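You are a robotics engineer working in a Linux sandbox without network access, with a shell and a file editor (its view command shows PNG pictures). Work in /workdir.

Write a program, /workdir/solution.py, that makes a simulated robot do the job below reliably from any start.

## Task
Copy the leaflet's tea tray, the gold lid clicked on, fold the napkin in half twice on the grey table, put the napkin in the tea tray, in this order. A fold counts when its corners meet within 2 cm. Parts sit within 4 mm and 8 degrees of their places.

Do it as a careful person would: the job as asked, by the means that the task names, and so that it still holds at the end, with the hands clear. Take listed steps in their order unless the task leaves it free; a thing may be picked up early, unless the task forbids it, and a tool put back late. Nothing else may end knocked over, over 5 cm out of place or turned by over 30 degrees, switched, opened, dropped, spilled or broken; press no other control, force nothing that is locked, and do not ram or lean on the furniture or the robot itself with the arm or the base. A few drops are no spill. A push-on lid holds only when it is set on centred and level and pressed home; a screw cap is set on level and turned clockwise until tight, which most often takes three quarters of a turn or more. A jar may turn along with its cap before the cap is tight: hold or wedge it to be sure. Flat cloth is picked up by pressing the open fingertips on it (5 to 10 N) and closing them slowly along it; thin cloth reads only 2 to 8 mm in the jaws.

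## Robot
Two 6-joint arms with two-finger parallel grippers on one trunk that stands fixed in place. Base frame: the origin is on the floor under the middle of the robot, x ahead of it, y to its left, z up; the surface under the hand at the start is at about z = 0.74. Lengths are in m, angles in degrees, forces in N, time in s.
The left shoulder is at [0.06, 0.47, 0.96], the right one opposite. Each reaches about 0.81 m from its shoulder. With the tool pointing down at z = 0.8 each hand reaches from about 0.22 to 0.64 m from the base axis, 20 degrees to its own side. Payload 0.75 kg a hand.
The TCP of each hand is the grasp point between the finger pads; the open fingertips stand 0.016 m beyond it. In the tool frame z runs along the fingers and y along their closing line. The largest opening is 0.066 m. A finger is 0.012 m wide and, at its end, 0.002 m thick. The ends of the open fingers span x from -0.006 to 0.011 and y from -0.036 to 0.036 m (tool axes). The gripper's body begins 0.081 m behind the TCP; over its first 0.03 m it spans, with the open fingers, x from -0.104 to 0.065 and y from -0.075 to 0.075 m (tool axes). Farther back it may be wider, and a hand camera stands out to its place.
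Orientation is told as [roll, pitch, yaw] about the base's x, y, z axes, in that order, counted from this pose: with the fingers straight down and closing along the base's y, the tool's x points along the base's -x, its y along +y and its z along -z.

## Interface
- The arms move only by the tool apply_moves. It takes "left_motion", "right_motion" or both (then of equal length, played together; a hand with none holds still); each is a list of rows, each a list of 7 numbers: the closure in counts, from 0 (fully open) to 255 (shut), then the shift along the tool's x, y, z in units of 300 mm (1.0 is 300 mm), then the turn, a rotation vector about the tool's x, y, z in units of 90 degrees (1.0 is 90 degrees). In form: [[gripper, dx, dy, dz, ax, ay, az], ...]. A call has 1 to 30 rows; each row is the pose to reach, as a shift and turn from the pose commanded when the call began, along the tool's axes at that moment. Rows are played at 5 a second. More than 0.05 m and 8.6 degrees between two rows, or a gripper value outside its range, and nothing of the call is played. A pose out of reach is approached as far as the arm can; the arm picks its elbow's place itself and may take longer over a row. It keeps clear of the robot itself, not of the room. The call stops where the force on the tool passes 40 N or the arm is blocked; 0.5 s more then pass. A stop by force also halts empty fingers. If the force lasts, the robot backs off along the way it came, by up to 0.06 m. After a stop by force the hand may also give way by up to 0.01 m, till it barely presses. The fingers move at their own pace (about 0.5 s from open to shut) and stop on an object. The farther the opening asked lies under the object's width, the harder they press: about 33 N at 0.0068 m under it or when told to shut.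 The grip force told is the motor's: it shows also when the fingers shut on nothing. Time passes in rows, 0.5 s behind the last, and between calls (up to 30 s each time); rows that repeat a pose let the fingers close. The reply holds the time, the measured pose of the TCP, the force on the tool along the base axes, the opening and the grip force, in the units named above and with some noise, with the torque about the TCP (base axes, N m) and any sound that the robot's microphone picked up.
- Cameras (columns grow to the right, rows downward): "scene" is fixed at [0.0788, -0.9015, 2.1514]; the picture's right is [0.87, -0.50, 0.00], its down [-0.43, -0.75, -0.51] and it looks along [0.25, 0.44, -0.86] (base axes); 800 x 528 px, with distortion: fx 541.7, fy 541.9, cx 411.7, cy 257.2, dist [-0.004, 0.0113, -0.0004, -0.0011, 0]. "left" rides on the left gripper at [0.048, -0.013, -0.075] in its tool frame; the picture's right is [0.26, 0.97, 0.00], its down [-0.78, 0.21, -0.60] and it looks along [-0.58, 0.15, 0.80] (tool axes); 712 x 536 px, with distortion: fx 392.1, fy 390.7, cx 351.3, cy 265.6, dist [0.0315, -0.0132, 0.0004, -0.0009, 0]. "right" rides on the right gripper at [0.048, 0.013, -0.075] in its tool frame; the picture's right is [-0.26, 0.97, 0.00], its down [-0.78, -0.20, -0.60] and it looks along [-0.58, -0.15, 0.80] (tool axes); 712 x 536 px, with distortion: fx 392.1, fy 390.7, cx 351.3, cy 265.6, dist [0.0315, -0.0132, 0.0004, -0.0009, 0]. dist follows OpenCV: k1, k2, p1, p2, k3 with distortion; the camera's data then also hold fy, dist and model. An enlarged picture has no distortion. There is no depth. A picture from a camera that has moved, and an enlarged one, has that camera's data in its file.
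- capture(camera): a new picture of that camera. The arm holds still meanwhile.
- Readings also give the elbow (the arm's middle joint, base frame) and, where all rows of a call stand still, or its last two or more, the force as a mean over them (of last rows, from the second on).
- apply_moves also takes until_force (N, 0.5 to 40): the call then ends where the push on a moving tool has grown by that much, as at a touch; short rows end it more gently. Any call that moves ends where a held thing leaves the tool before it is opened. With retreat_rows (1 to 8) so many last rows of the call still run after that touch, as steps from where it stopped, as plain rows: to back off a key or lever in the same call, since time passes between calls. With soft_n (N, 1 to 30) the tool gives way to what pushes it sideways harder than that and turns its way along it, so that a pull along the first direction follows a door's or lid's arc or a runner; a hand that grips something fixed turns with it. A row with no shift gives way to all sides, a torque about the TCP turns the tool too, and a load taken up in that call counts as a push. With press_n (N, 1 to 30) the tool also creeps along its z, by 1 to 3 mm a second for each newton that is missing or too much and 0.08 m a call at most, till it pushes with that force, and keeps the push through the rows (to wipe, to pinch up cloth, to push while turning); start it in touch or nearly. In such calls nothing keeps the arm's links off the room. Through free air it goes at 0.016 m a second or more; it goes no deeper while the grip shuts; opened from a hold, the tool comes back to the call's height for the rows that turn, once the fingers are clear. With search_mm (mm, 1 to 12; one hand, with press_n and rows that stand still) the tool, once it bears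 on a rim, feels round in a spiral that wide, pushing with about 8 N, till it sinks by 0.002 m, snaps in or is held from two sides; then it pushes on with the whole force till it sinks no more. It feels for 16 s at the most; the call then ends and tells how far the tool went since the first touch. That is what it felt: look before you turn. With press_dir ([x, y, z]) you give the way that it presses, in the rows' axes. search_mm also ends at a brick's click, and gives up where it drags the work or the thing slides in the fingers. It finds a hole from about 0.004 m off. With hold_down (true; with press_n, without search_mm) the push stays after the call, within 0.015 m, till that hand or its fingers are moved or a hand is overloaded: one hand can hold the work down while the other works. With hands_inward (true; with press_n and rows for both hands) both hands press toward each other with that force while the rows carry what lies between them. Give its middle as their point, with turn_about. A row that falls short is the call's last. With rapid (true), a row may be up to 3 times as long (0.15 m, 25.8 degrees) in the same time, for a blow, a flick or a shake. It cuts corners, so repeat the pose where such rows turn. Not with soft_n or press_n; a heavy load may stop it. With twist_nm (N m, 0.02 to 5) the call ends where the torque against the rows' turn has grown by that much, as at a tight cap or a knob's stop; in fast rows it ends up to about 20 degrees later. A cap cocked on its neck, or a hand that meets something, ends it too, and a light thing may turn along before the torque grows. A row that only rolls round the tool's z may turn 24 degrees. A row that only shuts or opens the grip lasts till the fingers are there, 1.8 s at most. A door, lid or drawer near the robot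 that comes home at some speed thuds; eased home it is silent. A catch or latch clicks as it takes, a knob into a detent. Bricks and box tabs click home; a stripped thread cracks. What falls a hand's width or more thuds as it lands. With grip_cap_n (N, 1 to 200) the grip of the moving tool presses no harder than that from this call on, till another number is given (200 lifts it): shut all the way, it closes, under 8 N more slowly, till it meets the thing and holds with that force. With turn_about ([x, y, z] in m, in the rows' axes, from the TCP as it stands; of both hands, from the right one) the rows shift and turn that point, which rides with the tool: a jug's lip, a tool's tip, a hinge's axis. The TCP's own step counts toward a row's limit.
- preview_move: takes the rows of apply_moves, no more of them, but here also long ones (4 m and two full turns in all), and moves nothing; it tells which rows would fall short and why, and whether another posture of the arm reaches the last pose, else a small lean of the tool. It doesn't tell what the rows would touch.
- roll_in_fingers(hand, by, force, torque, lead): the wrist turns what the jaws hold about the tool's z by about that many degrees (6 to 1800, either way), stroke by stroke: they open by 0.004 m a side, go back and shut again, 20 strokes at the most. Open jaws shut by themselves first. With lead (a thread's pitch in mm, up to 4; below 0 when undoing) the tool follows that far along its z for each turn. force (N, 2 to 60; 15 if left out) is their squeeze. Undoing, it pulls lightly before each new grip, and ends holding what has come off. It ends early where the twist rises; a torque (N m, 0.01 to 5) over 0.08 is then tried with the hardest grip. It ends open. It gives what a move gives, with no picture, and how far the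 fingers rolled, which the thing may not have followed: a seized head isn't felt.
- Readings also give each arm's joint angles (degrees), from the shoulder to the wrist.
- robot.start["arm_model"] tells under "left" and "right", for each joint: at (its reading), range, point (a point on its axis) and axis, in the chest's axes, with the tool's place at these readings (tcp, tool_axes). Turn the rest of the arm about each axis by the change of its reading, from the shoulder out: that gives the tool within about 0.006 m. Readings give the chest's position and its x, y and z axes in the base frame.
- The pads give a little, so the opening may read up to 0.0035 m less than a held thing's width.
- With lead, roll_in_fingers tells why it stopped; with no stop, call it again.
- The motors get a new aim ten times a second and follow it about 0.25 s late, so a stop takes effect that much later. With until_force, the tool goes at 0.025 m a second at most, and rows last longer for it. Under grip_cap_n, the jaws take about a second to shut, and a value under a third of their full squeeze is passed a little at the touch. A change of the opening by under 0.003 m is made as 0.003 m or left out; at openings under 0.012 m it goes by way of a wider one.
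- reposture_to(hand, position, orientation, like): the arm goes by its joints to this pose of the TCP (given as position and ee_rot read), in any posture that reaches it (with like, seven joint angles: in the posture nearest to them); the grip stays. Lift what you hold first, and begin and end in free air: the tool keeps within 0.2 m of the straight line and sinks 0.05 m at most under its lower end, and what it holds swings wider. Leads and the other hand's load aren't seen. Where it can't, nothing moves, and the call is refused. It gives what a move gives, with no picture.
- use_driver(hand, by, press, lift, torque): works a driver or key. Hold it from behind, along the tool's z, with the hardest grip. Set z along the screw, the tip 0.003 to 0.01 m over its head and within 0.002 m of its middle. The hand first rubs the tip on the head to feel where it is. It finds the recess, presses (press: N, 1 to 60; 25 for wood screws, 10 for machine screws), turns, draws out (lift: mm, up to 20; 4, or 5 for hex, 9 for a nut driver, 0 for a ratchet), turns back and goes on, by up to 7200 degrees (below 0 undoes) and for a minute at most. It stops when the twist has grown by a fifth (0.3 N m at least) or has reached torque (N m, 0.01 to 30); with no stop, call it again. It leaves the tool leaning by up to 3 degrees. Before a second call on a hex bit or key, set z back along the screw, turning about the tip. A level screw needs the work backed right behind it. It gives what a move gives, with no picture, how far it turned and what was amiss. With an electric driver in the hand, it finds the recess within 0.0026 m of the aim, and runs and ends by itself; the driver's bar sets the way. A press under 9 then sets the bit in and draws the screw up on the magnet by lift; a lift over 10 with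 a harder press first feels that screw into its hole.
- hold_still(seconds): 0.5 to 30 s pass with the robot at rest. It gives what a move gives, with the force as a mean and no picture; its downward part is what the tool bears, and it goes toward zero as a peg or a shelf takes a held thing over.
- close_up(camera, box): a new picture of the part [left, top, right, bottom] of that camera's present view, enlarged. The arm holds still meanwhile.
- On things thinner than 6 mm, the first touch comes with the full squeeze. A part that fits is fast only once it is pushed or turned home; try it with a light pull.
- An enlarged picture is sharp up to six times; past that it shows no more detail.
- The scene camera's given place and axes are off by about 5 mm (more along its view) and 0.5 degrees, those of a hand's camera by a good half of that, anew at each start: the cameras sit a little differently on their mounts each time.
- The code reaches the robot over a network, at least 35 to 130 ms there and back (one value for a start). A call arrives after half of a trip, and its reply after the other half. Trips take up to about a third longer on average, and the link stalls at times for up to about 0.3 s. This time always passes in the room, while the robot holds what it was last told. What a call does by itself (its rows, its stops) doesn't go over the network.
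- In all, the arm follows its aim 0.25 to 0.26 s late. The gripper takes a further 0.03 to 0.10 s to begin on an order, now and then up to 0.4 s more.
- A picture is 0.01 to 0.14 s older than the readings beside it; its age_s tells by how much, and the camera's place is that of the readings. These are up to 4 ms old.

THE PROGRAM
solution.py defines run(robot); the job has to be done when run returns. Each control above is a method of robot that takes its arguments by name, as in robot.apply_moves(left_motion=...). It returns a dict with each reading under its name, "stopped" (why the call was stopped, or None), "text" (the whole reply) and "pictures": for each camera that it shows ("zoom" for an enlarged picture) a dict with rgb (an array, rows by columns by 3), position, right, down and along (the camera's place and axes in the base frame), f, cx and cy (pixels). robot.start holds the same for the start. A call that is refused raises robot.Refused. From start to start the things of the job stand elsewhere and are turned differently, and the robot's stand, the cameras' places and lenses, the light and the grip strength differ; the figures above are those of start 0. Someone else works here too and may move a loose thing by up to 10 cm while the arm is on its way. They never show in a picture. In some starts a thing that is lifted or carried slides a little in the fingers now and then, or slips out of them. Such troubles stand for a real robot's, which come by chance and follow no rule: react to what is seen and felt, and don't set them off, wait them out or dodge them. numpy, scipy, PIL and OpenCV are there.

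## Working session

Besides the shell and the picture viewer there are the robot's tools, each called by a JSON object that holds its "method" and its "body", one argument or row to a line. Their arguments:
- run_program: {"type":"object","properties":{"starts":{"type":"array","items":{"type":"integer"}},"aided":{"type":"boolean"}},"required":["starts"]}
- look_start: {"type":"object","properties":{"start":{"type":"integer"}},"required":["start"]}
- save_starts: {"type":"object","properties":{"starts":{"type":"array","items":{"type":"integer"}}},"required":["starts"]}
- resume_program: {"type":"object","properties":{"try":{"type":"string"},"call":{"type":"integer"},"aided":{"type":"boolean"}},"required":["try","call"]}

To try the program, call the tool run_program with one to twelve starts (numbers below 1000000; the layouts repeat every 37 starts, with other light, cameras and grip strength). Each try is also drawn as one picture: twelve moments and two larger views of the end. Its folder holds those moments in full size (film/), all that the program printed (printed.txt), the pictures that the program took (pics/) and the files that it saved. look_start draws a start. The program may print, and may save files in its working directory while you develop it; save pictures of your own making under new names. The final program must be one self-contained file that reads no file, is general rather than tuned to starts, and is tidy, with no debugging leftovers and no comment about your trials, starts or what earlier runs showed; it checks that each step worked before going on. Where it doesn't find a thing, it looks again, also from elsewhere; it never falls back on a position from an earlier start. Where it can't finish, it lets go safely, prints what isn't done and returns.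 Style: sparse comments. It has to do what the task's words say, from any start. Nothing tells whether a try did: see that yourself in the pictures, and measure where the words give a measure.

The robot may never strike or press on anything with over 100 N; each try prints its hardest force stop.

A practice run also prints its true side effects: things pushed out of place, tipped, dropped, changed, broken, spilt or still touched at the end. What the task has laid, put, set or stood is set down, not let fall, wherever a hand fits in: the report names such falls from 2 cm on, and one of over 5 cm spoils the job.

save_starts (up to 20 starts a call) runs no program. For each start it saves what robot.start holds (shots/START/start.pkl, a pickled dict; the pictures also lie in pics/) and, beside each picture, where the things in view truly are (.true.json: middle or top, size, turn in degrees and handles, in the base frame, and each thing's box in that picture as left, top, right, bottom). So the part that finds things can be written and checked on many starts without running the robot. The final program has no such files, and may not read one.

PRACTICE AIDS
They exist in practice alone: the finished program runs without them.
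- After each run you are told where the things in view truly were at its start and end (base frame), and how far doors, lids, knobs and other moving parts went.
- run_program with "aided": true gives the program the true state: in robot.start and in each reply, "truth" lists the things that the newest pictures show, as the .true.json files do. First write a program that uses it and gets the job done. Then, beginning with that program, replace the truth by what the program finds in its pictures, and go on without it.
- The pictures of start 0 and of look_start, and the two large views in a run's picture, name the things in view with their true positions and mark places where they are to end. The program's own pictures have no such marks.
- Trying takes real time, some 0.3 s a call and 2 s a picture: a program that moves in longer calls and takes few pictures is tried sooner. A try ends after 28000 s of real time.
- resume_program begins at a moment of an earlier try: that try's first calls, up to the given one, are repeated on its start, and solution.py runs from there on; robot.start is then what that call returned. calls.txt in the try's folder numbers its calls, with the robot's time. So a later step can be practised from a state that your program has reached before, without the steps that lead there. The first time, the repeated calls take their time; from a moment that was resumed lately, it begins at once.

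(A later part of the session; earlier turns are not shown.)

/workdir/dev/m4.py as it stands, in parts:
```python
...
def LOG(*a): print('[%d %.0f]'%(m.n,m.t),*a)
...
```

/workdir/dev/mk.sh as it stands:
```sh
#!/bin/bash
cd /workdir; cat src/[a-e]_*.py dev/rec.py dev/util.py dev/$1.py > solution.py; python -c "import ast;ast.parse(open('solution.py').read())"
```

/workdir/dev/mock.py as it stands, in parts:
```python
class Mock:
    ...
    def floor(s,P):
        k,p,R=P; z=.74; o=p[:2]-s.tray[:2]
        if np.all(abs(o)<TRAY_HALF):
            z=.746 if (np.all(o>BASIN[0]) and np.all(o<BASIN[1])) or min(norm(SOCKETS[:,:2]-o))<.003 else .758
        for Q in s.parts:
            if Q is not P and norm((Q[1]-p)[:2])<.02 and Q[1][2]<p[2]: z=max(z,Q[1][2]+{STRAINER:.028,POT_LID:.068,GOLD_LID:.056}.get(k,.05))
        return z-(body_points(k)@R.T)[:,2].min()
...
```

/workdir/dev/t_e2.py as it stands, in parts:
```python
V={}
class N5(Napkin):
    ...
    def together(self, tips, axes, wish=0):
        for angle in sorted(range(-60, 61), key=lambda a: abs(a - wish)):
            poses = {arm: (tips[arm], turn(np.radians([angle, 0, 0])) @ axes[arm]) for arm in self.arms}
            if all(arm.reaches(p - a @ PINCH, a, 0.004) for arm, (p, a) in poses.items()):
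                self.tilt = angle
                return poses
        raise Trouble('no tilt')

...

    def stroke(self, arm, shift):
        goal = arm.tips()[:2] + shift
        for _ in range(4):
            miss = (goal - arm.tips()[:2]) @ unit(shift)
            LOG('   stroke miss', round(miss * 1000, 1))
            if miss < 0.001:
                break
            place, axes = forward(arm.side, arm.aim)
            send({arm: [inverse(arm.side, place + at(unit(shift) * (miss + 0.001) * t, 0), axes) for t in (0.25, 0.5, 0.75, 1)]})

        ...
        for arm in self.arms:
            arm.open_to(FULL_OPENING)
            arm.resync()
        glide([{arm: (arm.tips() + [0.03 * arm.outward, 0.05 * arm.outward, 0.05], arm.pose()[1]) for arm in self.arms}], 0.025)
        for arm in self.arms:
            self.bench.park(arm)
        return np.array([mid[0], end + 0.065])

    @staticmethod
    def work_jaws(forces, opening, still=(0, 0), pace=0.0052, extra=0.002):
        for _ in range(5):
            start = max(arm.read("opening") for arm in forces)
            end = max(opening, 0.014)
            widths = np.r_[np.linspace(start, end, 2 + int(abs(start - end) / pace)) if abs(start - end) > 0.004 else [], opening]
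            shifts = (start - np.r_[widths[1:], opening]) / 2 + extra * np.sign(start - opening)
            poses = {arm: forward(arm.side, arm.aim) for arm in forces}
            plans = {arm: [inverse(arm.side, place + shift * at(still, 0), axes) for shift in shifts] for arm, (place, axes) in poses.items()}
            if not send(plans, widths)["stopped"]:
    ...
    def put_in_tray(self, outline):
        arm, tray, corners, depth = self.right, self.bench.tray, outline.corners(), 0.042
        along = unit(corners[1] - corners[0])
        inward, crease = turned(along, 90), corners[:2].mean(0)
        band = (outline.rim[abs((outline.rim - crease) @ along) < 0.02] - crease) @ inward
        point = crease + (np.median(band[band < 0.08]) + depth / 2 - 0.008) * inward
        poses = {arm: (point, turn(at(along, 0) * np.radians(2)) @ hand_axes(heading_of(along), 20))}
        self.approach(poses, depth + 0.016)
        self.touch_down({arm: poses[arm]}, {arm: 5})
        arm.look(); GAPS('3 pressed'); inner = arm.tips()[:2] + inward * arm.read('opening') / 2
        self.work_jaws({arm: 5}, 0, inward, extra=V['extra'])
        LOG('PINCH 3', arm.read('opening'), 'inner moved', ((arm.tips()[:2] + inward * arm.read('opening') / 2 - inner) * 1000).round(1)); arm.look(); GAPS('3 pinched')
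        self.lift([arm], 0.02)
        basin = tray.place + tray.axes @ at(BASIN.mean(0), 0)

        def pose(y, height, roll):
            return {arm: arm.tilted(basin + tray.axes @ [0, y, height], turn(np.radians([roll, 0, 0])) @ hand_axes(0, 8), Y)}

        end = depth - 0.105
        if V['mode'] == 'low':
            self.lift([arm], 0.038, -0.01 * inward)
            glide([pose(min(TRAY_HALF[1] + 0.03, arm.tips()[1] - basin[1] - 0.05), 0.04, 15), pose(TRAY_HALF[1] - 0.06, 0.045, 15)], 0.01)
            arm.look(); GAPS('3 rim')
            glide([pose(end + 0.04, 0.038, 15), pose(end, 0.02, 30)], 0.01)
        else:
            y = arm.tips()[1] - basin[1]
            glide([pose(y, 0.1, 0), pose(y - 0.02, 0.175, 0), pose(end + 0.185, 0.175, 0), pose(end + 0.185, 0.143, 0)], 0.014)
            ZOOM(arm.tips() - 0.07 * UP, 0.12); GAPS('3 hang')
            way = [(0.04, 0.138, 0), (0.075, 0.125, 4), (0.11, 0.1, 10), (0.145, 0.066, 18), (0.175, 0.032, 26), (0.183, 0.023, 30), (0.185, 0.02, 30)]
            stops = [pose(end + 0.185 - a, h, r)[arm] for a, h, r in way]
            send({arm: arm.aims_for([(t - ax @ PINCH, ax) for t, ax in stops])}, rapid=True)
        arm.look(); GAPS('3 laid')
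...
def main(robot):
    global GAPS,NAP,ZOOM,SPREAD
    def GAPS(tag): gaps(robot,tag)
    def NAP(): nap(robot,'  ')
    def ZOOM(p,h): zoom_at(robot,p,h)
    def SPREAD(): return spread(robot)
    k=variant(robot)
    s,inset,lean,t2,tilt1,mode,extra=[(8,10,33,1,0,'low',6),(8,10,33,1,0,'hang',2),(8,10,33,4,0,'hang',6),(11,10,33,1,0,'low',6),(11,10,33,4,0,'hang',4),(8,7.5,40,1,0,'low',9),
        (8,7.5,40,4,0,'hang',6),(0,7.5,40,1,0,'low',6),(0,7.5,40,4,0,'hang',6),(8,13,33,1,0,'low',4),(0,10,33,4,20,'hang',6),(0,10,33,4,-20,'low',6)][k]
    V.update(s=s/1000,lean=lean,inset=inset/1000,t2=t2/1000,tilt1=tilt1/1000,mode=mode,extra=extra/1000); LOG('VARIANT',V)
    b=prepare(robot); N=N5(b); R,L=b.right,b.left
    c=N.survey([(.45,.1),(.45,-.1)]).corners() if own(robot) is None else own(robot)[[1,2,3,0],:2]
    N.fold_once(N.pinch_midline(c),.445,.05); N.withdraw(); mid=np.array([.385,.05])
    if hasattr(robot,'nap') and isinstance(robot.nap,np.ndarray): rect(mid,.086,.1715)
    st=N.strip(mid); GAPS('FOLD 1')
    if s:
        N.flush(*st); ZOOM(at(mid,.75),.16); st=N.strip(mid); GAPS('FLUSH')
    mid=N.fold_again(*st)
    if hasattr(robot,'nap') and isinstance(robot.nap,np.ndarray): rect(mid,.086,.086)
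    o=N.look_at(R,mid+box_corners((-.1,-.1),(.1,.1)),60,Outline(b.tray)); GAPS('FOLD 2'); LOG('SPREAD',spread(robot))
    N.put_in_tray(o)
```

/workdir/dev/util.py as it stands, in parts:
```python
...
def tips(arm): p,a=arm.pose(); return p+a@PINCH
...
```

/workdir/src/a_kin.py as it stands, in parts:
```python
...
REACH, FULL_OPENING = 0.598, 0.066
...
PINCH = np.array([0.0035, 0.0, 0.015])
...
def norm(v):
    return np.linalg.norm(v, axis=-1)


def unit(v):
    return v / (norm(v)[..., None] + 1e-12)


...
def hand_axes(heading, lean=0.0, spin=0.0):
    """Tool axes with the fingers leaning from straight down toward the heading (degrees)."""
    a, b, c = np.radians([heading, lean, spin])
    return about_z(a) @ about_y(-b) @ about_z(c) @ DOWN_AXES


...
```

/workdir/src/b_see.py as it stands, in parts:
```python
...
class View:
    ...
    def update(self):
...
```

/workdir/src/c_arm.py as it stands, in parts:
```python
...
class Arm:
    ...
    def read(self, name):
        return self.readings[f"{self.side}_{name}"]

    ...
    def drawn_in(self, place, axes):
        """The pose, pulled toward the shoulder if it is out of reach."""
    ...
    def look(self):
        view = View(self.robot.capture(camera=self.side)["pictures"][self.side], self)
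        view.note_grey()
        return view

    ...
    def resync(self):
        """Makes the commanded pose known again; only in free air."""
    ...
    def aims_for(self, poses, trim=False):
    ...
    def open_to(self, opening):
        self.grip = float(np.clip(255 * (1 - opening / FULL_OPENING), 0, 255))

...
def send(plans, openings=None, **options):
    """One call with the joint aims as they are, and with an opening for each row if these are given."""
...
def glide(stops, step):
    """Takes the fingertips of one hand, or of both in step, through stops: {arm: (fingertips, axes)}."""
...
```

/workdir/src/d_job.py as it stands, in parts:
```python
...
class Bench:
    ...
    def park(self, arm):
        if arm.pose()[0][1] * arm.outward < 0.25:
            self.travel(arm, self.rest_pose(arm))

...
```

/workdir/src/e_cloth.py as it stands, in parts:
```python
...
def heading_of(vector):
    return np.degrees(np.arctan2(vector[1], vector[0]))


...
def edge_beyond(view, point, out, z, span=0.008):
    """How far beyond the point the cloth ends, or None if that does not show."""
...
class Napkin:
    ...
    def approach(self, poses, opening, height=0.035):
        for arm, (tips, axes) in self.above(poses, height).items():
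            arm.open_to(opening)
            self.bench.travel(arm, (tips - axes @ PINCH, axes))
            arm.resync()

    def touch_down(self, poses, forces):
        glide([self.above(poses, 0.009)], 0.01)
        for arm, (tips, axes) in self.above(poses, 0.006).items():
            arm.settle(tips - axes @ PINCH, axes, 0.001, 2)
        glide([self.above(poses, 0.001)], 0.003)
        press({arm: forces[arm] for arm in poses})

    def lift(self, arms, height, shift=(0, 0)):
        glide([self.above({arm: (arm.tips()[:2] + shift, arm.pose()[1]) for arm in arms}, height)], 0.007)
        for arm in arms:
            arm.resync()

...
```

View /workdir/dev/n071.jpg

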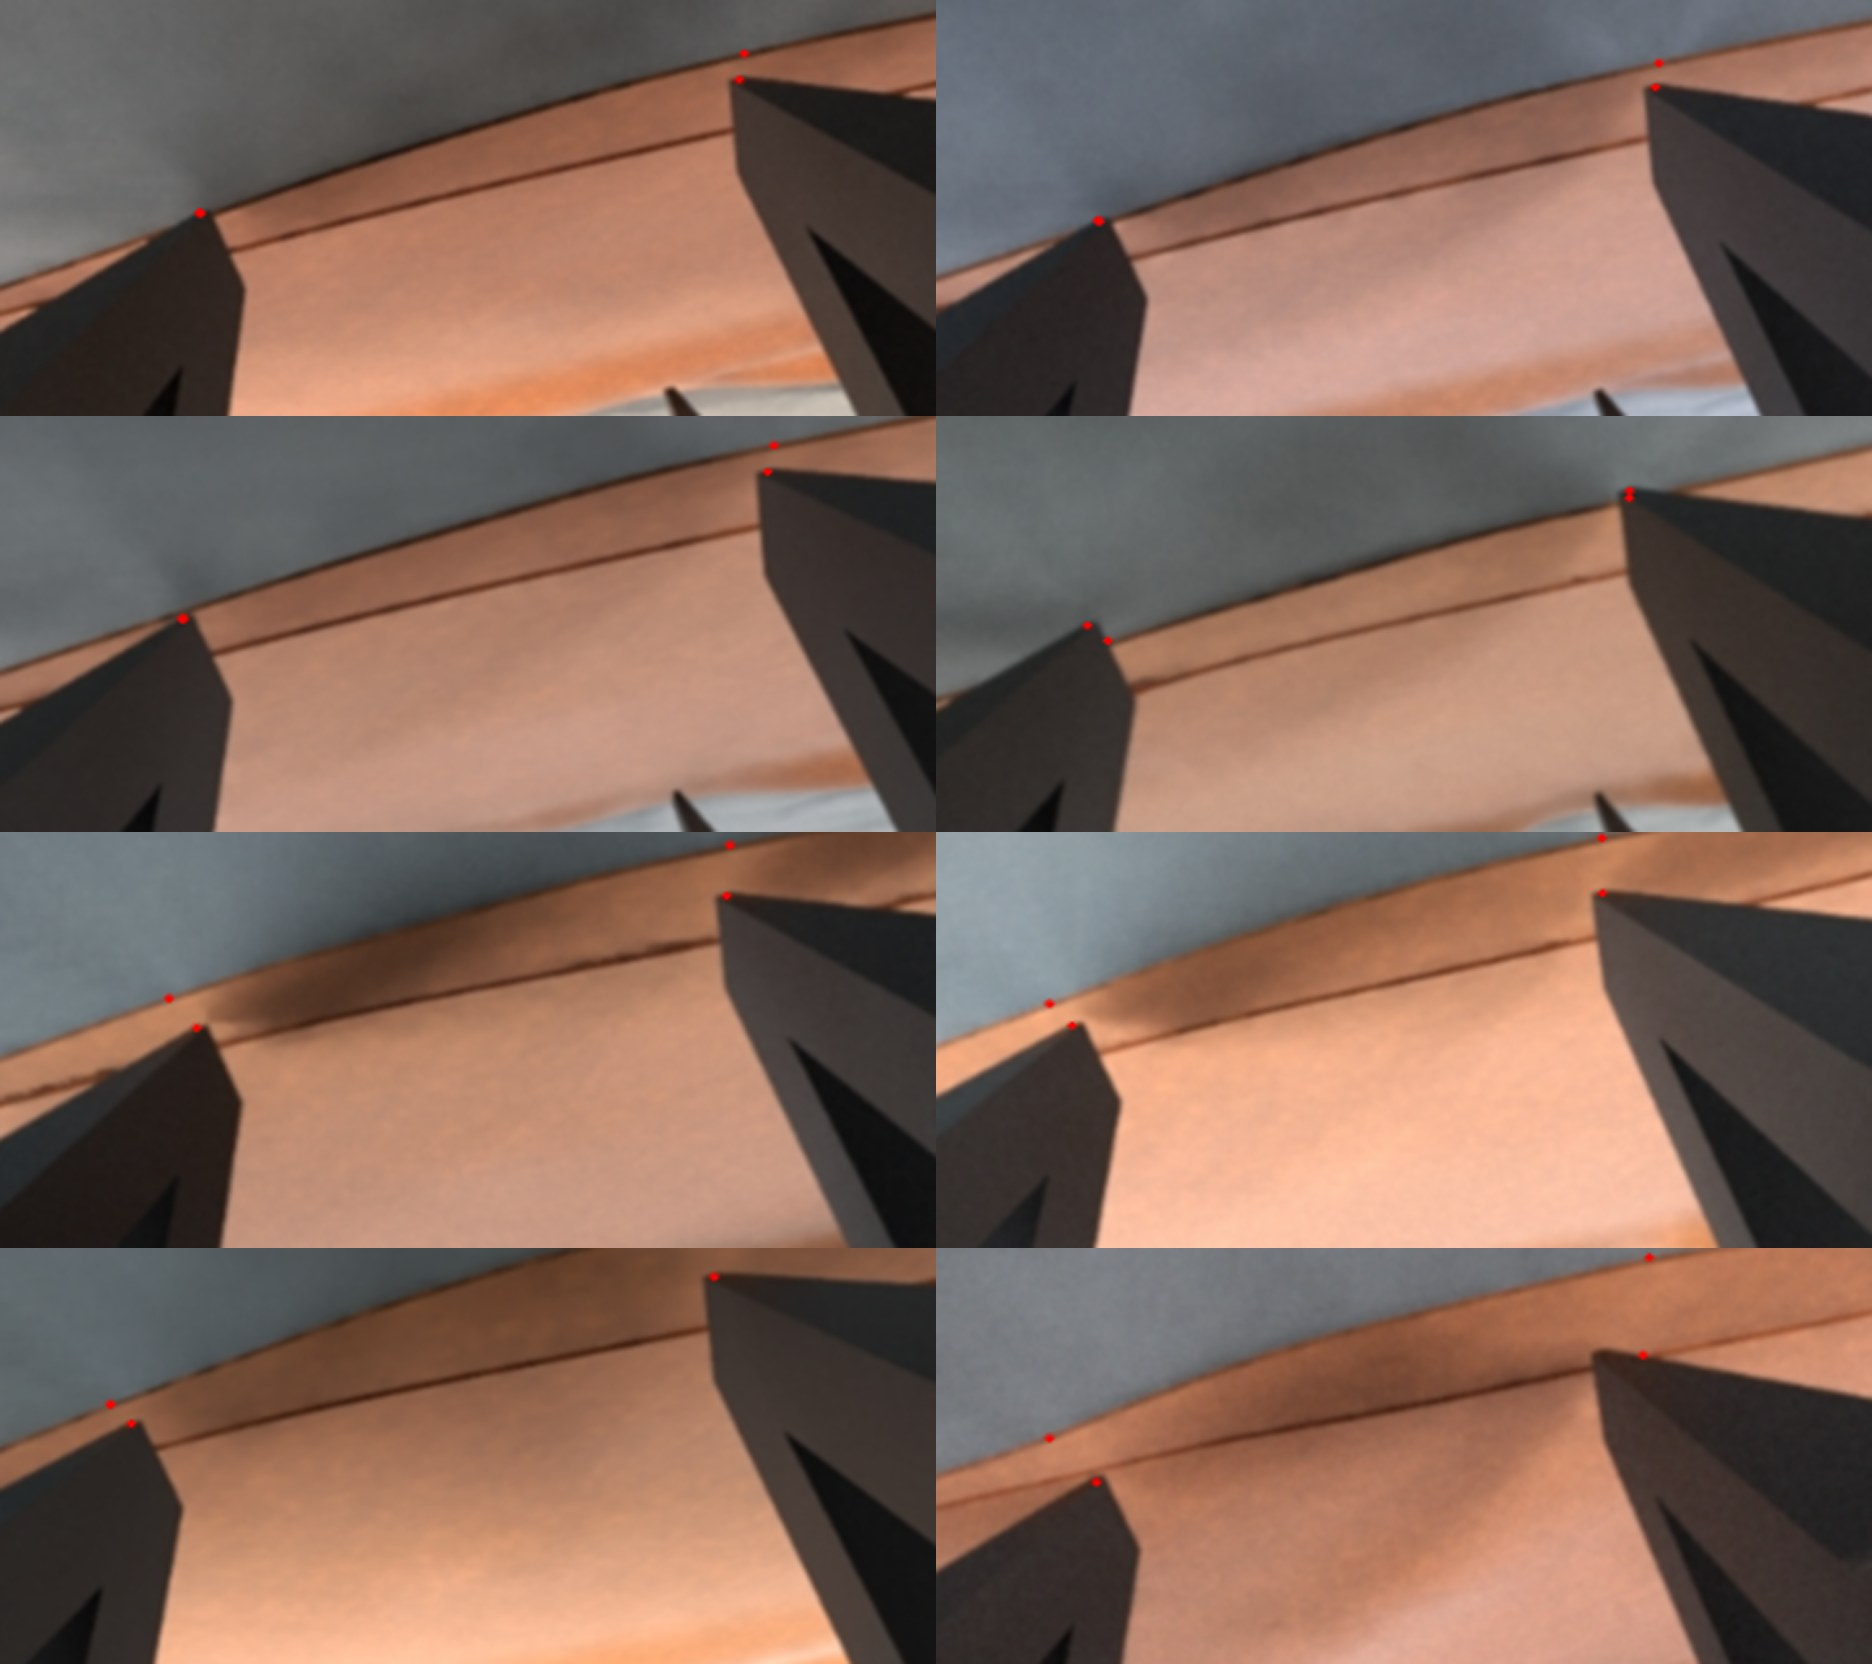

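```bash
cd /workdir && python - <<'E'
s=open('dev/t_e2.py').read()
a=s.index('    def stroke('); b=s.index('    @staticmethod\n    def work_jaws')
new='''    def insets(self, arm):
        view = arm.look()
        place, axes = view.tool
        corners = [place + axes @ [0.0086, side * (view.opening / 2 + 0.001), 0.015] for side in (-1, 1)]
        return [edge_beyond(view, corner[:2], unit(axes[:2, 0]), corner[2], 0.007) for corner in corners]

    def fold_again(self, c, near, far, along, across):
        L, R = self.left, self.right
        hd = heading_of(across); lean = {R: 40, L: 6}
        poses = {L: (far - V['li'] * across, hand_axes(hd, 6)), R: (near + 0.008 * across, hand_axes(hd - 2, 40))}
        self.approach(poses, 0.053, 0.025)
        d = edge_beyond(R.look(), near, -across, self.floor[R], 0.02); LOG('  edge seen', d and round(d * 1000, 1))
        poses[R] = poses[R][0] - (d or 0) * across, poses[R][1]
        forces = {R: 7, L: 9}
        self.touch_down(poses, forces)
        for again in range(3):
            ins = self.insets(R); LOG('  inset', [e and round(float(e) * 1000, 1) for e in ins])
            known = [e for e in ins if e is not None]
            miss = V['in'] - (np.mean(known) if len(known) == 2 else (known[0] - 0.002 if known else -0.003))
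            if again == 2 or abs(miss) < 0.0014 and len(known) == 2:
                break
            poses[R] = poses[R][0] + 0.9 * miss * across, poses[R][1]
            self.lift([R], 0.012)
            self.touch_down({R: poses[R]}, forces)
        self.work_jaws(forces, 0)
        R.look(); GAPS('2 pinched'); LOG('  open', [arm.read('opening') for arm in self.arms], [((a.tips()[:2] - poses[a][0]) * 1000).round(1).tolist() for a in self.arms])
        half = norm(L.tips() - R.tips()) / 2 + V['t2']; mid = np.array([R.tips()[0] + half, (L.tips() + R.tips())[1] / 2])
        self.lift(self.arms, 0.02)
        axes = {arm: hand_axes(0, lean[arm]) for arm in self.arms}
        def pose(y, height, wish=0):
            return self.together({arm: np.array([mid[0] + arm.outward * half, y, self.floor[arm] + height]) for arm in self.arms}, axes, wish)
        first = [pose(mid[1], 0.05)]
        axes[L] = hand_axes(0, V['ll'])
        glide(first + [pose(mid[1] + 0.01, 0.12), pose(mid[1] + 0.02, 0.19)], 0.012)
        R.look(); GAPS('2 hang0'); LOG('  open', [arm.read('opening') for arm in self.arms], self.tilt)
        end = V['end']
        way = np.array([(0, 0.166), (0.075, 0.152), (0.115, 0.125), (0.16, 0.075), (0.215, V['h'])])
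        glide([pose(end + 0.215, 0.186), pose(end + 0.215, 0.166)], 0.012); t0 = self.tilt
        run = np.r_[0, np.cumsum(norm(np.diff(way, axis=0)))]
        marks = np.r_[np.linspace(0, run[-1] - 0.012, 1 + int(np.ceil((run[-1] - 0.012) / 0.045)))[1:], run[-1] - 0.003, run[-1]]
        stops = [pose(end + 0.215 - np.interp(s, run, way[:, 0]), np.interp(s, run, way[:, 1]), 20) for s in marks]
        send({arm: arm.aims_for([arm.drawn_in(tips - ax @ PINCH, ax) for tips, ax in (stop[arm] for stop in stops)]) for arm in self.arms}, rapid=True)
        R.look(); GAPS('2 laid'); LOG('  tilts', t0, self.tilt)
        if V['ext']:
            end -= V['ext']
            glide([pose(end + V['ext'] / 2, V['h'], 20), pose(end, V['h'], 20)], 0.012)
            R.look(); GAPS('2 dragged'); LOG('  tilts', self.tilt)
        send({arm: [arm.aim] for arm in self.arms}, [0.018])
        glide([pose(end - 0.02, 0.024), pose(end - 0.024, 0.045)], 0.008)
        for arm in self.arms:
            arm.open_to(FULL_OPENING)
            arm.resync()
        glide([{arm: (arm.tips() + [0.03 * arm.outward, 0.05 * arm.outward, 0.05], arm.pose()[1]) for arm in self.arms}], 0.025)
        for arm in self.arms:
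            self.bench.park(arm)
        return np.array([mid[0], end + 0.065])

'''
s=s[:a]+new+s[b:]
a=s.index('    s,inset,lean,t2'); b=s.index('    b=prepare')
s=s[:a]+'''    li,ll,end,ext,h,t2=[(7,6,-20,0,18,4),(7,6,-20,0,18,7),(7,18,10,0,18,4),(7,18,10,40,18,4),(7,18,10,40,30,4),(7,18,10,0,12,7),(16,18,10,0,18,4),(16,18,10,40,18,7),(16,6,10,40,12,4),(28,18,10,40,18,4),(3,18,10,40,18,4),(7,6,10,40,18,4)][k]
    V.update(li=li/1000,ll=ll,end=end/1000,ext=ext/1000,h=h/1000,t2=t2/1000); LOG('VARIANT',list(V.values())); V.update(tilt1=0,mode='low',extra=.006); V['in']=.003
'''+s[b:]
a=s.index('    if s:\n'); b=s.index('    mid=N.fold_again')
s=s[:a]+s[b:]
s=s.replace("""        arm.look(); GAPS('3 pressed'); inner""","""        inner""").replace("""; arm.look(); GAPS('3 pinched')""","").replace("""            arm.look(); GAPS('3 rim')\n""","")
open('dev/t_f2.py','w').write(s)
E
for k in 1 3 9; do K=$k python dev/m4.py 49 t_f2 2>&1 | grep -vE "corners|length|bulge|GAPS" | cut -c1-200 | tail -22; done
```

```text
[0 0] VARIANT [0.007, 6, -0.02, 0.0, 0.018, 0.007]
[13 21] left sees tray 0.84 446
[36 64] PINCH 1 [(0.002, np.float64(0.7387)), (0.002, np.float64(0.7389))]
[50 117] FOLD 1 [[344.0, 110.0, 1055.0], [417.0, -331.0, 935.0]] [-10, 0]
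[53 125]   edge seen 2.2
[59 135]   inset [2.6, 1.4]
[61 140] 2 pinched [[452.0, 60.0, 740.0], [302.0, 41.0, 743.0]] [4, 39]
[61 140]   open [0.002, 0.002] [[-9.6, 9.2], [-4.1, -10.7]]
[64 151] 2 hang0 [[467.0, 70.0, 929.0], [302.0, 70.0, 929.0]] [6, 40]
[64 151]   open [0.002, 0.002] 0
[67 163] 2 laid [[467.0, -20.0, 757.0], [302.0, -20.0, 757.0]] [6, 40]
[67 163]   tilts 32 -12
[74 183] FOLD 2 [[417.0, 331.0, 935.0], [387.0, -85.0, 1033.0]] [0, -1]
[74 183] SPREAD None
[80 195] PINCH 3 0.002 inner moved [0.7 1.8]
[85 208] 3 laid [[417.0, 331.0, 935.0], [396.0, -347.0, 760.0]] [0, 8]
[88 214] END [[417.0, 331.0, 935.0], [396.0, -449.0, 920.0]] [0, 8]
[88 214] SPREAD END None
real 10.103480100631714 sim 213.80000000000004 calls 88
[0 0] VARIANT [0.007, 18, 0.01, 0.04, 0.018, 0.004]
[13 21] left sees tray 0.84 446
[36 64] PINCH 1 [(0.002, np.float64(0.7387)), (0.002, np.float64(0.7389))]
[50 117] FOLD 1 [[344.0, 110.0, 1055.0], [417.0, -331.0, 935.0]] [-10, 0]
[53 125]   edge seen 2.2
[59 135]   inset [2.6, 1.4]
[61 140] 2 pinched [[452.0, 60.0, 740.0], [302.0, 41.0, 743.0]] [4, 39]
[61 140]   open [0.002, 0.002] [[-9.6, 9.2], [-4.1, -10.7]]
[64 151] 2 hang0 [[461.0, 70.0, 929.0], [302.0, 70.0, 929.0]] [18, 40]
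[64 151]   open [0.002, 0.002] 0
[67 164] 2 laid [[461.0, 10.0, 757.0], [302.0, 10.0, 757.0]] [18, 40]
[67 164]   tilts 44 7
[69 167] 2 dragged [[461.0, -30.0, 757.0], [302.0, -30.0, 757.0]] [18, 40]
[69 167]   tilts -5
[76 187] FOLD 2 [[417.0, 331.0, 935.0], [379.0, -75.0, 1041.0]] [0, 0]
[76 187] SPREAD None
[82 199] PINCH 3 0.002 inner moved [0.8 1.3]
[87 212] 3 laid [[417.0, 331.0, 935.0], [396.0, -347.0, 760.0]] [0, 8]
[90 218] END [[417.0, 331.0, 935.0], [396.0, -449.0, 920.0]] [0, 8]
[90 218] SPREAD END None
real 12.079245328903198 sim 218.00000000000009 calls 90
[0 0] VARIANT [0.028, 18, 0.01, 0.04, 0.018, 0.004]
[13 21] left sees tray 0.84 446
[36 64] PINCH 1 [(0.002, np.float64(0.7387)), (0.002, np.float64(0.7389))]
[50 117] FOLD 1 [[344.0, 110.0, 1055.0], [417.0, -331.0, 935.0]] [-10, 0]
[53 125]   edge seen 2.2
[59 135]   inset [2.6, 1.4]
[61 140] 2 pinched [[430.0, 60.0, 740.0], [302.0, 41.0, 743.0]] [4, 39]
[61 140]   open [0.002, 0.002] [[-9.7, 9.4], [-4.1, -10.7]]
[64 151] 2 hang0 [[440.0, 70.0, 929.0], [302.0, 70.0, 929.0]] [18, 40]
[64 151]   open [0.002, 0.002] 0
[67 164] 2 laid [[440.0, 10.0, 757.0], [302.0, 10.0, 757.0]] [18, 40]
[67 164]   tilts 44 10
[69 167] 2 dragged [[440.0, -30.0, 757.0], [302.0, -30.0, 757.0]] [18, 40]
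[69 167]   tilts -1
[76 187] FOLD 2 [[417.0, 331.0, 935.0], [370.0, -75.0, 1041.0]] [0, 0]
[76 187] SPREAD None
[82 200] PINCH 3 0.002 inner moved [0.8 1. ]
[87 212] 3 laid [[417.0, 331.0, 935.0], [396.0, -347.0, 760.0]] [0, 8]
[90 218] END [[417.0, 331.0, 935.0], [396.0, -449.0, 920.0]] [0, 8]
[90 218] SPREAD END None
real 13.035483121871948 sim 218.20000000000007 calls 90
```

```bash
cd /workdir && dev/mk.sh t_f2
```

```text
(no output)
```

{"method": "run_program", "body": {
  "starts": [12,49,86,123,160,197,234,271,308,345,382,419],
  "aided": true
}}

```text
start 12: the program ran to its end; ended at 194 s after 93 calls; force stops 0; side effects: none; picture: runs/039_start12/film.png
truly, at the start (base frame, m): small tea cup middle [0.302, 0.528, 0.767], turned -171.0 degrees; small tea cup middle [0.642, 0.343, 0.767], turned 64.0 degrees; honey pot middle [0.728, 0.306, 0.777], turned -121.0 degrees; honey pot lid middle [0.284, 0.393, 0.754], turned 155.0 degrees; tea caddy middle [0.428, 0.483, 0.773], turned 168.0 degrees; tea strainer middle [0.464, 0.576, 0.754], turned -94.0 degrees; caddy lid middle [0.5, 0.399, 0.748], turned -68.0 degrees; napkin middle [0.458, 0.088, 0.74], its own corners [[0.283, 0.267, 0.741], [0.283, -0.077, 0.741], [0.624, -0.084, 0.741], [0.625, 0.26, 0.741]], 100% lying open; grey table top [0.585, 0.06, 0.74], turned -90.0 degrees; tea tray top [0.396, -0.285, 0.746], turned -90.0 degrees; tea tray middle [0.44, -0.285, 0.749], turned -90.0 degrees
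truly, at the end (base frame, m): small tea cup middle [0.302, 0.528, 0.767], turned -171.0 degrees; small tea cup middle [0.642, 0.343, 0.767], turned 64.0 degrees; honey pot middle [0.728, 0.306, 0.777], turned -121.0 degrees; honey pot lid middle [0.284, 0.393, 0.754], turned 155.0 degrees; tea caddy middle [0.428, 0.483, 0.773], turned 168.0 degrees; tea strainer middle [0.464, 0.576, 0.754], turned -94.0 degrees; caddy lid middle [0.5, 0.399, 0.748], turned -68.0 degrees; napkin middle [0.409, -0.299, 0.756], its own corners [[0.396, -0.19, 0.747], [0.359, -0.235, 0.746], [0.364, -0.192, 0.747], [0.361, -0.197, 0.747]], 24% lying open; grey table top [0.585, 0.06, 0.74], turned -90.0 degrees; tea tray top [0.396, -0.285, 0.746], turned -90.0 degrees; tea tray middle [0.44, -0.285, 0.749], turned -90.0 degrees

start 49: the program ran to its end; ended at 188 s after 94 calls; force stops 0; side effects: none; picture: runs/039_start49/film.png
truly, at the start (base frame, m): small tea cup middle [0.302, 0.528, 0.767], turned -171.0 degrees; small tea cup middle [0.642, 0.343, 0.767], turned 64.0 degrees; honey pot middle [0.728, 0.306, 0.777], turned -121.0 degrees; honey pot lid middle [0.284, 0.393, 0.754], turned 155.0 degrees; tea caddy middle [0.428, 0.483, 0.773], turned 168.0 degrees; tea strainer middle [0.464, 0.576, 0.754], turned -94.0 degrees; caddy lid middle [0.5, 0.399, 0.748], turned -68.0 degrees; napkin middle [0.458, 0.088, 0.74], its own corners [[0.283, 0.267, 0.741], [0.283, -0.077, 0.741], [0.624, -0.084, 0.741], [0.625, 0.26, 0.741]], 100% lying open; grey table top [0.585, 0.06, 0.74], turned -90.0 degrees; tea tray top [0.396, -0.285, 0.746], turned -90.0 degrees; tea tray middle [0.44, -0.285, 0.749], turned -90.0 degrees
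truly, at the end (base frame, m): small tea cup middle [0.302, 0.528, 0.767], turned -171.0 degrees; small tea cup middle [0.642, 0.343, 0.767], turned 64.0 degrees; honey pot middle [0.728, 0.306, 0.777], turned -121.0 degrees; honey pot lid middle [0.284, 0.393, 0.754], turned 155.0 degrees; tea caddy middle [0.428, 0.483, 0.773], turned 168.0 degrees; tea strainer middle [0.464, 0.576, 0.754], turned -94.0 degrees; caddy lid middle [0.5, 0.399, 0.748], turned -68.0 degrees; napkin middle [0.387, -0.281, 0.756], its own corners [[0.369, -0.187, 0.762], [0.341, -0.206, 0.755], [0.392, -0.163, 0.751], [0.463, -0.194, 0.766]], 24% lying open; grey table top [0.585, 0.06, 0.74], turned -90.0 degrees; tea tray middle [0.44, -0.285, 0.749], turned -90.0 degrees

start 86: the program ran to its end; ended at 195 s after 92 calls; force stops 0; side effects: none; picture: runs/039_start86/film.png
truly, at the start (base frame, m): small tea cup middle [0.302, 0.528, 0.767], turned -171.0 degrees; small tea cup middle [0.642, 0.343, 0.767], turned 64.0 degrees; honey pot middle [0.728, 0.306, 0.777], turned -121.0 degrees; honey pot lid middle [0.284, 0.393, 0.754], turned 155.0 degrees; tea caddy middle [0.428, 0.484, 0.773], turned 168.0 degrees; tea strainer middle [0.464, 0.576, 0.754], turned -94.0 degrees; caddy lid middle [0.5, 0.4, 0.748], turned -68.0 degrees; napkin middle [0.458, 0.088, 0.74], its own corners [[0.283, 0.267, 0.741], [0.283, -0.076, 0.741], [0.624, -0.083, 0.741], [0.624, 0.26, 0.741]], 100% lying open; grey table top [0.585, 0.06, 0.74], turned -90.0 degrees; tea tray top [0.397, -0.285, 0.746], turned -90.0 degrees; tea tray middle [0.44, -0.285, 0.749], turned -90.0 degrees
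truly, at the end (base frame, m): small tea cup middle [0.302, 0.528, 0.767], turned -171.0 degrees; small tea cup middle [0.642, 0.343, 0.767], turned 64.0 degrees; honey pot middle [0.728, 0.306, 0.777], turned -121.0 degrees; honey pot lid middle [0.284, 0.393, 0.754], turned 155.0 degrees; tea caddy middle [0.428, 0.484, 0.773], turned 168.0 degrees; tea strainer middle [0.464, 0.576, 0.754], turned -94.0 degrees; caddy lid middle [0.5, 0.4, 0.748], turned -68.0 degrees; napkin middle [0.393, -0.295, 0.75], its own corners [[0.302, -0.234, 0.75], [0.303, -0.214, 0.747], [0.303, -0.215, 0.748], [0.309, -0.233, 0.749]], 28% lying open; grey table top [0.585, 0.06, 0.74], turned -90.0 degrees; tea tray top [0.396, -0.285, 0.746], turned -90.0 degrees; tea tray middle [0.44, -0.285, 0.749], turned -90.0 degrees

start 123: the program ran to its end; ended at 201 s after 105 calls; force stops 1, the hardest at 46 N; side effects: none; picture: runs/039_start123/film.png
truly, at the start (base frame, m): small tea cup middle [0.302, 0.528, 0.767], turned -171.0 degrees; small tea cup middle [0.642, 0.343, 0.767], turned 64.0 degrees; honey pot middle [0.728, 0.306, 0.777], turned -121.0 degrees; honey pot lid middle [0.284, 0.393, 0.754], turned 155.0 degrees; tea caddy middle [0.428, 0.483, 0.773], turned 168.0 degrees; tea strainer middle [0.464, 0.576, 0.754], turned -94.0 degrees; caddy lid middle [0.5, 0.399, 0.748], turned -68.0 degrees; napkin middle [0.458, 0.088, 0.74], its own corners [[0.283, 0.267, 0.741], [0.283, -0.077, 0.741], [0.624, -0.084, 0.741], [0.625, 0.26, 0.741]], 100% lying open; grey table top [0.585, 0.06, 0.74], turned -90.0 degrees; tea tray top [0.396, -0.285, 0.746], turned -90.0 degrees; tea tray middle [0.44, -0.285, 0.749], turned -90.0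 degrees
truly, at the end (base frame, m): small tea cup middle [0.302, 0.528, 0.767], turned -171.0 degrees; small tea cup middle [0.642, 0.343, 0.767], turned 64.0 degrees; honey pot middle [0.728, 0.306, 0.777], turned -121.0 degrees; honey pot lid middle [0.284, 0.393, 0.754], turned 155.0 degrees; tea caddy middle [0.428, 0.483, 0.773], turned 168.0 degrees; tea strainer middle [0.464, 0.576, 0.754], turned -94.0 degrees; caddy lid middle [0.5, 0.399, 0.748], turned -68.0 degrees; napkin middle [0.411, -0.246, 0.754], its own corners [[0.287, -0.196, 0.748], [0.511, -0.132, 0.757], [0.507, -0.12, 0.747], [0.292, -0.212, 0.749]], 34% lying open; grey table top [0.585, 0.06, 0.74], turned -90.0 degrees; tea tray middle [0.44, -0.285, 0.749], turned -90.0 degrees

start 160: the program ran to its end; ended at 209 s after 103 calls; force stops 1, the hardest at 43 N; side effects: none; picture: runs/039_start160/film.png
truly, at the start (base frame, m): small tea cup middle [0.302, 0.528, 0.767], turned -171.0 degrees; small tea cup middle [0.642, 0.343, 0.767], turned 64.0 degrees; honey pot middle [0.728, 0.306, 0.777], turned -121.0 degrees; honey pot lid middle [0.284, 0.393, 0.754], turned 155.0 degrees; tea caddy middle [0.428, 0.484, 0.773], turned 168.0 degrees; tea strainer middle [0.464, 0.576, 0.754], turned -94.0 degrees; caddy lid middle [0.5, 0.4, 0.748], turned -68.0 degrees; napkin middle [0.458, 0.088, 0.74], its own corners [[0.283, 0.267, 0.741], [0.283, -0.076, 0.741], [0.624, -0.083, 0.741], [0.624, 0.26, 0.741]], 100% lying open; grey table top [0.585, 0.06, 0.74], turned -90.0 degrees; tea tray top [0.397, -0.285, 0.746], turned -90.0 degrees; tea tray middle [0.44, -0.285, 0.749], turned -90.0 degrees
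truly, at the end (base frame, m): small tea cup middle [0.302, 0.528, 0.767], turned -171.0 degrees; small tea cup middle [0.642, 0.343, 0.767], turned 64.0 degrees; honey pot middle [0.728, 0.306, 0.777], turned -121.0 degrees; honey pot lid middle [0.284, 0.393, 0.754], turned 155.0 degrees; tea caddy middle [0.428, 0.484, 0.773], turned 168.0 degrees; tea strainer middle [0.464, 0.576, 0.754], turned -94.0 degrees; caddy lid middle [0.5, 0.4, 0.748], turned -68.0 degrees; napkin middle [0.394, -0.295, 0.753], its own corners [[0.348, -0.198, 0.752], [0.303, -0.239, 0.747], [0.334, -0.203, 0.747], [0.345, -0.195, 0.751]], 25% lying open; grey table top [0.585, 0.06, 0.74], turned -90.0 degrees; tea tray top [0.397, -0.285, 0.746], turned -90.0 degrees; tea tray middle [0.44, -0.285, 0.749], turned -90.0 degrees

start 197: the program ran to its end; ended at 195 s after 96 calls; force stops 1, the hardest at 44 N; side effects: none; picture: runs/039_start197/film.png
truly, at the start (base frame, m): small tea cup middle [0.302, 0.528, 0.767], turned -171.0 degrees; small tea cup middle [0.642, 0.343, 0.767], turned 64.0 degrees; honey pot middle [0.728, 0.306, 0.777], turned -121.0 degrees; honey pot lid middle [0.284, 0.393, 0.754], turned 155.0 degrees; tea caddy middle [0.428, 0.484, 0.773], turned 168.0 degrees; tea strainer middle [0.464, 0.576, 0.754], turned -94.0 degrees; caddy lid middle [0.5, 0.4, 0.748], turned -68.0 degrees; napkin middle [0.458, 0.088, 0.74], its own corners [[0.283, 0.267, 0.741], [0.283, -0.076, 0.741], [0.624, -0.083, 0.741], [0.624, 0.26, 0.741]], 100% lying open; grey table top [0.585, 0.06, 0.74], turned -90.0 degrees; tea tray top [0.397, -0.285, 0.746], turned -90.0 degrees; tea tray middle [0.44, -0.285, 0.749], turned -90.0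 degrees
truly, at the end (base frame, m): small tea cup middle [0.302, 0.528, 0.767], turned -171.0 degrees; small tea cup middle [0.642, 0.343, 0.767], turned 64.0 degrees; honey pot middle [0.728, 0.306, 0.777], turned -121.0 degrees; honey pot lid middle [0.284, 0.393, 0.754], turned 155.0 degrees; tea caddy middle [0.428, 0.484, 0.773], turned 168.0 degrees; tea strainer middle [0.464, 0.576, 0.754], turned -94.0 degrees; caddy lid middle [0.5, 0.4, 0.748], turned -68.0 degrees; napkin middle [0.43, 0.062, 0.757], its own corners [[0.4, 0.109, 0.741], [0.419, 0.045, 0.741], [0.425, 0.057, 0.741], [0.408, 0.094, 0.74]], 18% lying open; grey table top [0.585, 0.06, 0.74], turned -90.0 degrees; tea tray top [0.397, -0.285, 0.746], turned -90.0 degrees; tea tray middle [0.44, -0.285, 0.749], turned -90.0 degrees

start 234: the program ran to its end; ended at 184 s after 92 calls; force stops 0; side effects: none; picture: runs/039_start234/film.png
truly, at the start (base frame, m): small tea cup middle [0.302, 0.528, 0.767], turned -171.0 degrees; small tea cup middle [0.642, 0.343, 0.767], turned 64.0 degrees; honey pot middle [0.728, 0.306, 0.777], turned -121.0 degrees; honey pot lid middle [0.284, 0.393, 0.754], turned 155.0 degrees; tea caddy middle [0.428, 0.483, 0.773], turned 168.0 degrees; tea strainer middle [0.464, 0.576, 0.754], turned -94.0 degrees; caddy lid middle [0.5, 0.399, 0.748], turned -68.0 degrees; napkin middle [0.458, 0.088, 0.74], its own corners [[0.283, 0.267, 0.741], [0.283, -0.077, 0.741], [0.624, -0.084, 0.741], [0.625, 0.26, 0.741]], 100% lying open; grey table top [0.585, 0.06, 0.74], turned -90.0 degrees; tea tray top [0.396, -0.285, 0.746], turned -90.0 degrees; tea tray middle [0.44, -0.285, 0.749], turned -90.0 degrees
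truly, at the end (base frame, m): small tea cup middle [0.302, 0.528, 0.767], turned -171.0 degrees; small tea cup middle [0.642, 0.343, 0.767], turned 64.0 degrees; honey pot middle [0.728, 0.306, 0.777], turned -121.0 degrees; honey pot lid middle [0.284, 0.393, 0.754], turned 155.0 degrees; tea caddy middle [0.428, 0.483, 0.773], turned 168.0 degrees; caddy lid middle [0.5, 0.399, 0.748], turned -68.0 degrees; napkin middle [0.392, -0.3, 0.752], its own corners [[0.298, -0.237, 0.749], [0.309, -0.219, 0.747], [0.31, -0.211, 0.747], [0.312, -0.232, 0.749]], 27% lying open; grey table top [0.585, 0.06, 0.74], turned -90.0 degrees; tea tray top [0.396, -0.285, 0.746], turned -90.0 degrees; tea tray middle [0.44, -0.285, 0.749], turned -90.0 degrees

start 271: the program ran to its end; ended at 207 s after 108 calls; force stops 1, the hardest at 44 N; side effects: none; picture: runs/039_start271/film.png
truly, at the start (base frame, m): small tea cup middle [0.302, 0.528, 0.767], turned -171.0 degrees; small tea cup middle [0.642, 0.343, 0.767], turned 64.0 degrees; honey pot middle [0.728, 0.306, 0.777], turned -121.0 degrees; honey pot lid middle [0.284, 0.393, 0.754], turned 155.0 degrees; tea caddy middle [0.428, 0.483, 0.773], turned 168.0 degrees; tea strainer middle [0.464, 0.576, 0.754], turned -94.0 degrees; caddy lid middle [0.5, 0.399, 0.748], turned -68.0 degrees; napkin middle [0.458, 0.088, 0.74], its own corners [[0.283, 0.267, 0.741], [0.283, -0.077, 0.741], [0.624, -0.084, 0.741], [0.625, 0.26, 0.741]], 100% lying open; grey table top [0.585, 0.06, 0.74], turned -90.0 degrees; tea tray top [0.396, -0.285, 0.746], turned -90.0 degrees; tea tray middle [0.44, -0.285, 0.749], turned -90.0 degrees
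truly, at the end (base frame, m): small tea cup middle [0.302, 0.528, 0.767], turned -171.0 degrees; small tea cup middle [0.642, 0.343, 0.767], turned 64.0 degrees; honey pot middle [0.728, 0.306, 0.777], turned -121.0 degrees; honey pot lid middle [0.284, 0.393, 0.754], turned 155.0 degrees; tea caddy middle [0.428, 0.483, 0.773], turned 168.0 degrees; tea strainer middle [0.464, 0.576, 0.754], turned -94.0 degrees; caddy lid middle [0.5, 0.399, 0.748], turned -68.0 degrees; napkin middle [0.41, -0.238, 0.754], its own corners [[0.285, -0.21, 0.76], [0.457, -0.135, 0.741], [0.473, -0.087, 0.741], [0.268, -0.242, 0.762]], 41% lying open; grey table top [0.585, 0.06, 0.74], turned -90.0 degrees; tea tray top [0.396, -0.285, 0.746], turned -90.0 degrees; tea tray middle [0.44, -0.285, 0.749], turned -90.0 degrees

start 308: the program ran to its end; ended at 187 s after 93 calls; force stops 0; side effects: none; picture: runs/039_start308/film.png
truly, at the start (base frame, m): small tea cup middle [0.302, 0.528, 0.767], turned -171.0 degrees; small tea cup middle [0.642, 0.343, 0.767], turned 64.0 degrees; honey pot middle [0.728, 0.306, 0.777], turned -121.0 degrees; tea caddy middle [0.428, 0.483, 0.773], turned 168.0 degrees; tea strainer middle [0.464, 0.576, 0.754], turned -94.0 degrees; caddy lid middle [0.5, 0.399, 0.748], turned -68.0 degrees; napkin middle [0.458, 0.088, 0.74], its own corners [[0.283, 0.267, 0.741], [0.283, -0.077, 0.741], [0.624, -0.084, 0.741], [0.625, 0.26, 0.741]], 100% lying open; grey table top [0.585, 0.06, 0.74], turned -90.0 degrees; tea tray top [0.396, -0.285, 0.746], turned -90.0 degrees
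truly, at the end (base frame, m): small tea cup middle [0.302, 0.528, 0.767], turned -171.0 degrees; small tea cup middle [0.642, 0.343, 0.767], turned 64.0 degrees; honey pot middle [0.728, 0.306, 0.777], turned -121.0 degrees; honey pot lid middle [0.284, 0.393, 0.754], turned 155.0 degrees; tea caddy middle [0.428, 0.483, 0.773], turned 168.0 degrees; tea strainer middle [0.464, 0.576, 0.754], turned -94.0 degrees; caddy lid middle [0.5, 0.399, 0.748], turned -68.0 degrees; napkin middle [0.396, -0.289, 0.751], its own corners [[0.309, -0.22, 0.749], [0.318, -0.207, 0.747], [0.314, -0.206, 0.748], [0.324, -0.212, 0.749]], 25% lying open; grey table top [0.585, 0.06, 0.74], turned -90.0 degrees; tea tray middle [0.44, -0.285, 0.749], turned -90.0 degrees

start 345: the program ran to its end; ended at 227 s after 114 calls; force stops 1, the hardest at 43 N; side effects: none; picture: runs/039_start345/film.png
truly, at the start (base frame, m): small tea cup middle [0.302, 0.528, 0.767], turned -171.0 degrees; small tea cup middle [0.642, 0.343, 0.767], turned 64.0 degrees; honey pot middle [0.728, 0.306, 0.777], turned -121.0 degrees; honey pot lid middle [0.284, 0.393, 0.754], turned 155.0 degrees; tea caddy middle [0.428, 0.483, 0.773], turned 168.0 degrees; tea strainer middle [0.464, 0.576, 0.754], turned -94.0 degrees; caddy lid middle [0.5, 0.399, 0.748], turned -68.0 degrees; napkin middle [0.458, 0.088, 0.74], its own corners [[0.283, 0.267, 0.741], [0.283, -0.077, 0.741], [0.624, -0.084, 0.741], [0.625, 0.26, 0.741]], 100% lying open; grey table top [0.585, 0.06, 0.74], turned -90.0 degrees; tea tray top [0.396, -0.285, 0.746], turned -90.0 degrees
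truly, at the end (base frame, m): small tea cup middle [0.302, 0.528, 0.767], turned -171.0 degrees; small tea cup middle [0.642, 0.343, 0.767], turned 64.0 degrees; honey pot middle [0.728, 0.306, 0.777], turned -121.0 degrees; honey pot lid middle [0.284, 0.393, 0.754], turned 155.0 degrees; tea caddy middle [0.428, 0.483, 0.773], turned 168.0 degrees; tea strainer middle [0.464, 0.576, 0.754], turned -94.0 degrees; caddy lid middle [0.5, 0.399, 0.748], turned -68.0 degrees; napkin middle [0.388, -0.29, 0.753], its own corners [[0.309, -0.212, 0.747], [0.332, -0.23, 0.747], [0.323, -0.2, 0.747], [0.324, -0.195, 0.747]], 25% lying open; grey table top [0.585, 0.06, 0.74], turned -90.0 degrees; tea tray top [0.396, -0.285, 0.746], turned -90.0 degrees; tea tray middle [0.44, -0.285, 0.749], turned -90.0 degrees

start 382: the program ran to its end; ended at 179 s after 91 calls; force stops 0; side effects: none; picture: runs/039_start382/film.png
truly, at the start (base frame, m): small tea cup middle [0.302, 0.528, 0.767], turned -171.0 degrees; small tea cup middle [0.642, 0.343, 0.767], turned 64.0 degrees; honey pot middle [0.728, 0.306, 0.777], turned -121.0 degrees; honey pot lid middle [0.284, 0.393, 0.754], turned 155.0 degrees; tea caddy middle [0.428, 0.483, 0.773], turned 168.0 degrees; tea strainer middle [0.464, 0.576, 0.754], turned -94.0 degrees; caddy lid middle [0.5, 0.399, 0.748], turned -68.0 degrees; napkin middle [0.458, 0.088, 0.74], its own corners [[0.283, 0.267, 0.741], [0.283, -0.077, 0.741], [0.624, -0.084, 0.741], [0.625, 0.26, 0.741]], 100% lying open; grey table top [0.585, 0.06, 0.74], turned -90.0 degrees; tea tray top [0.396, -0.285, 0.746], turned -90.0 degrees; tea tray middle [0.44, -0.285, 0.749], turned -90.0 degrees
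truly, at the end (base frame, m): small tea cup middle [0.302, 0.528, 0.767], turned -171.0 degrees; small tea cup middle [0.642, 0.343, 0.767], turned 64.0 degrees; honey pot middle [0.728, 0.306, 0.777], turned -121.0 degrees; honey pot lid middle [0.284, 0.393, 0.754], turned 155.0 degrees; tea caddy middle [0.428, 0.483, 0.773], turned 168.0 degrees; tea strainer middle [0.464, 0.576, 0.754], turned -94.0 degrees; caddy lid middle [0.5, 0.399, 0.748], turned -68.0 degrees; napkin middle [0.392, -0.277, 0.753], its own corners [[0.306, -0.195, 0.749], [0.319, -0.226, 0.746], [0.308, -0.201, 0.747], [0.296, -0.202, 0.747]], 26% lying open; grey table top [0.585, 0.06, 0.74], turned -90.0 degrees; tea tray top [0.396, -0.285, 0.746], turned -90.0 degrees; tea tray middle [0.44, -0.285, 0.749], turned -90.0 degrees

start 419: the program ran to its end; ended at 189 s after 98 calls; force stops 0; side effects: none; picture: runs/039_start419/film.png
truly, at the start (base frame, m): small tea cup middle [0.302, 0.528, 0.767], turned -171.0 degrees; small tea cup middle [0.642, 0.343, 0.767], turned 64.0 degrees; honey pot middle [0.728, 0.306, 0.777], turned -121.0 degrees; honey pot lid middle [0.284, 0.393, 0.754], turned 155.0 degrees; tea caddy middle [0.428, 0.483, 0.773], turned 168.0 degrees; tea strainer middle [0.464, 0.576, 0.754], turned -94.0 degrees; caddy lid middle [0.5, 0.399, 0.748], turned -68.0 degrees; napkin middle [0.458, 0.088, 0.74], its own corners [[0.283, 0.267, 0.741], [0.283, -0.077, 0.741], [0.624, -0.084, 0.741], [0.625, 0.26, 0.741]], 100% lying open; grey table top [0.585, 0.06, 0.74], turned -90.0 degrees; tea tray top [0.396, -0.285, 0.746], turned -90.0 degrees; tea tray middle [0.44, -0.285, 0.749], turned -90.0 degrees
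truly, at the end (base frame, m): small tea cup middle [0.302, 0.528, 0.767], turned -171.0 degrees; small tea cup middle [0.642, 0.343, 0.767], turned 64.0 degrees; honey pot middle [0.728, 0.306, 0.777], turned -121.0 degrees; honey pot lid middle [0.284, 0.393, 0.754], turned 155.0 degrees; tea caddy middle [0.428, 0.483, 0.773], turned 168.0 degrees; tea strainer middle [0.464, 0.576, 0.754], turned -94.0 degrees; caddy lid middle [0.5, 0.399, 0.748], turned -68.0 degrees; napkin middle [0.403, -0.305, 0.758], its own corners [[0.497, -0.294, 0.755], [0.475, -0.32, 0.747], [0.518, -0.312, 0.765], [0.527, -0.314, 0.771]], 21% lying open; grey table top [0.585, 0.06, 0.74], turned -90.0 degrees; tea tray top [0.396, -0.285, 0.746], turned -90.0 degrees; tea tray middle [0.44, -0.285, 0.749], turned -90.0 degrees
```

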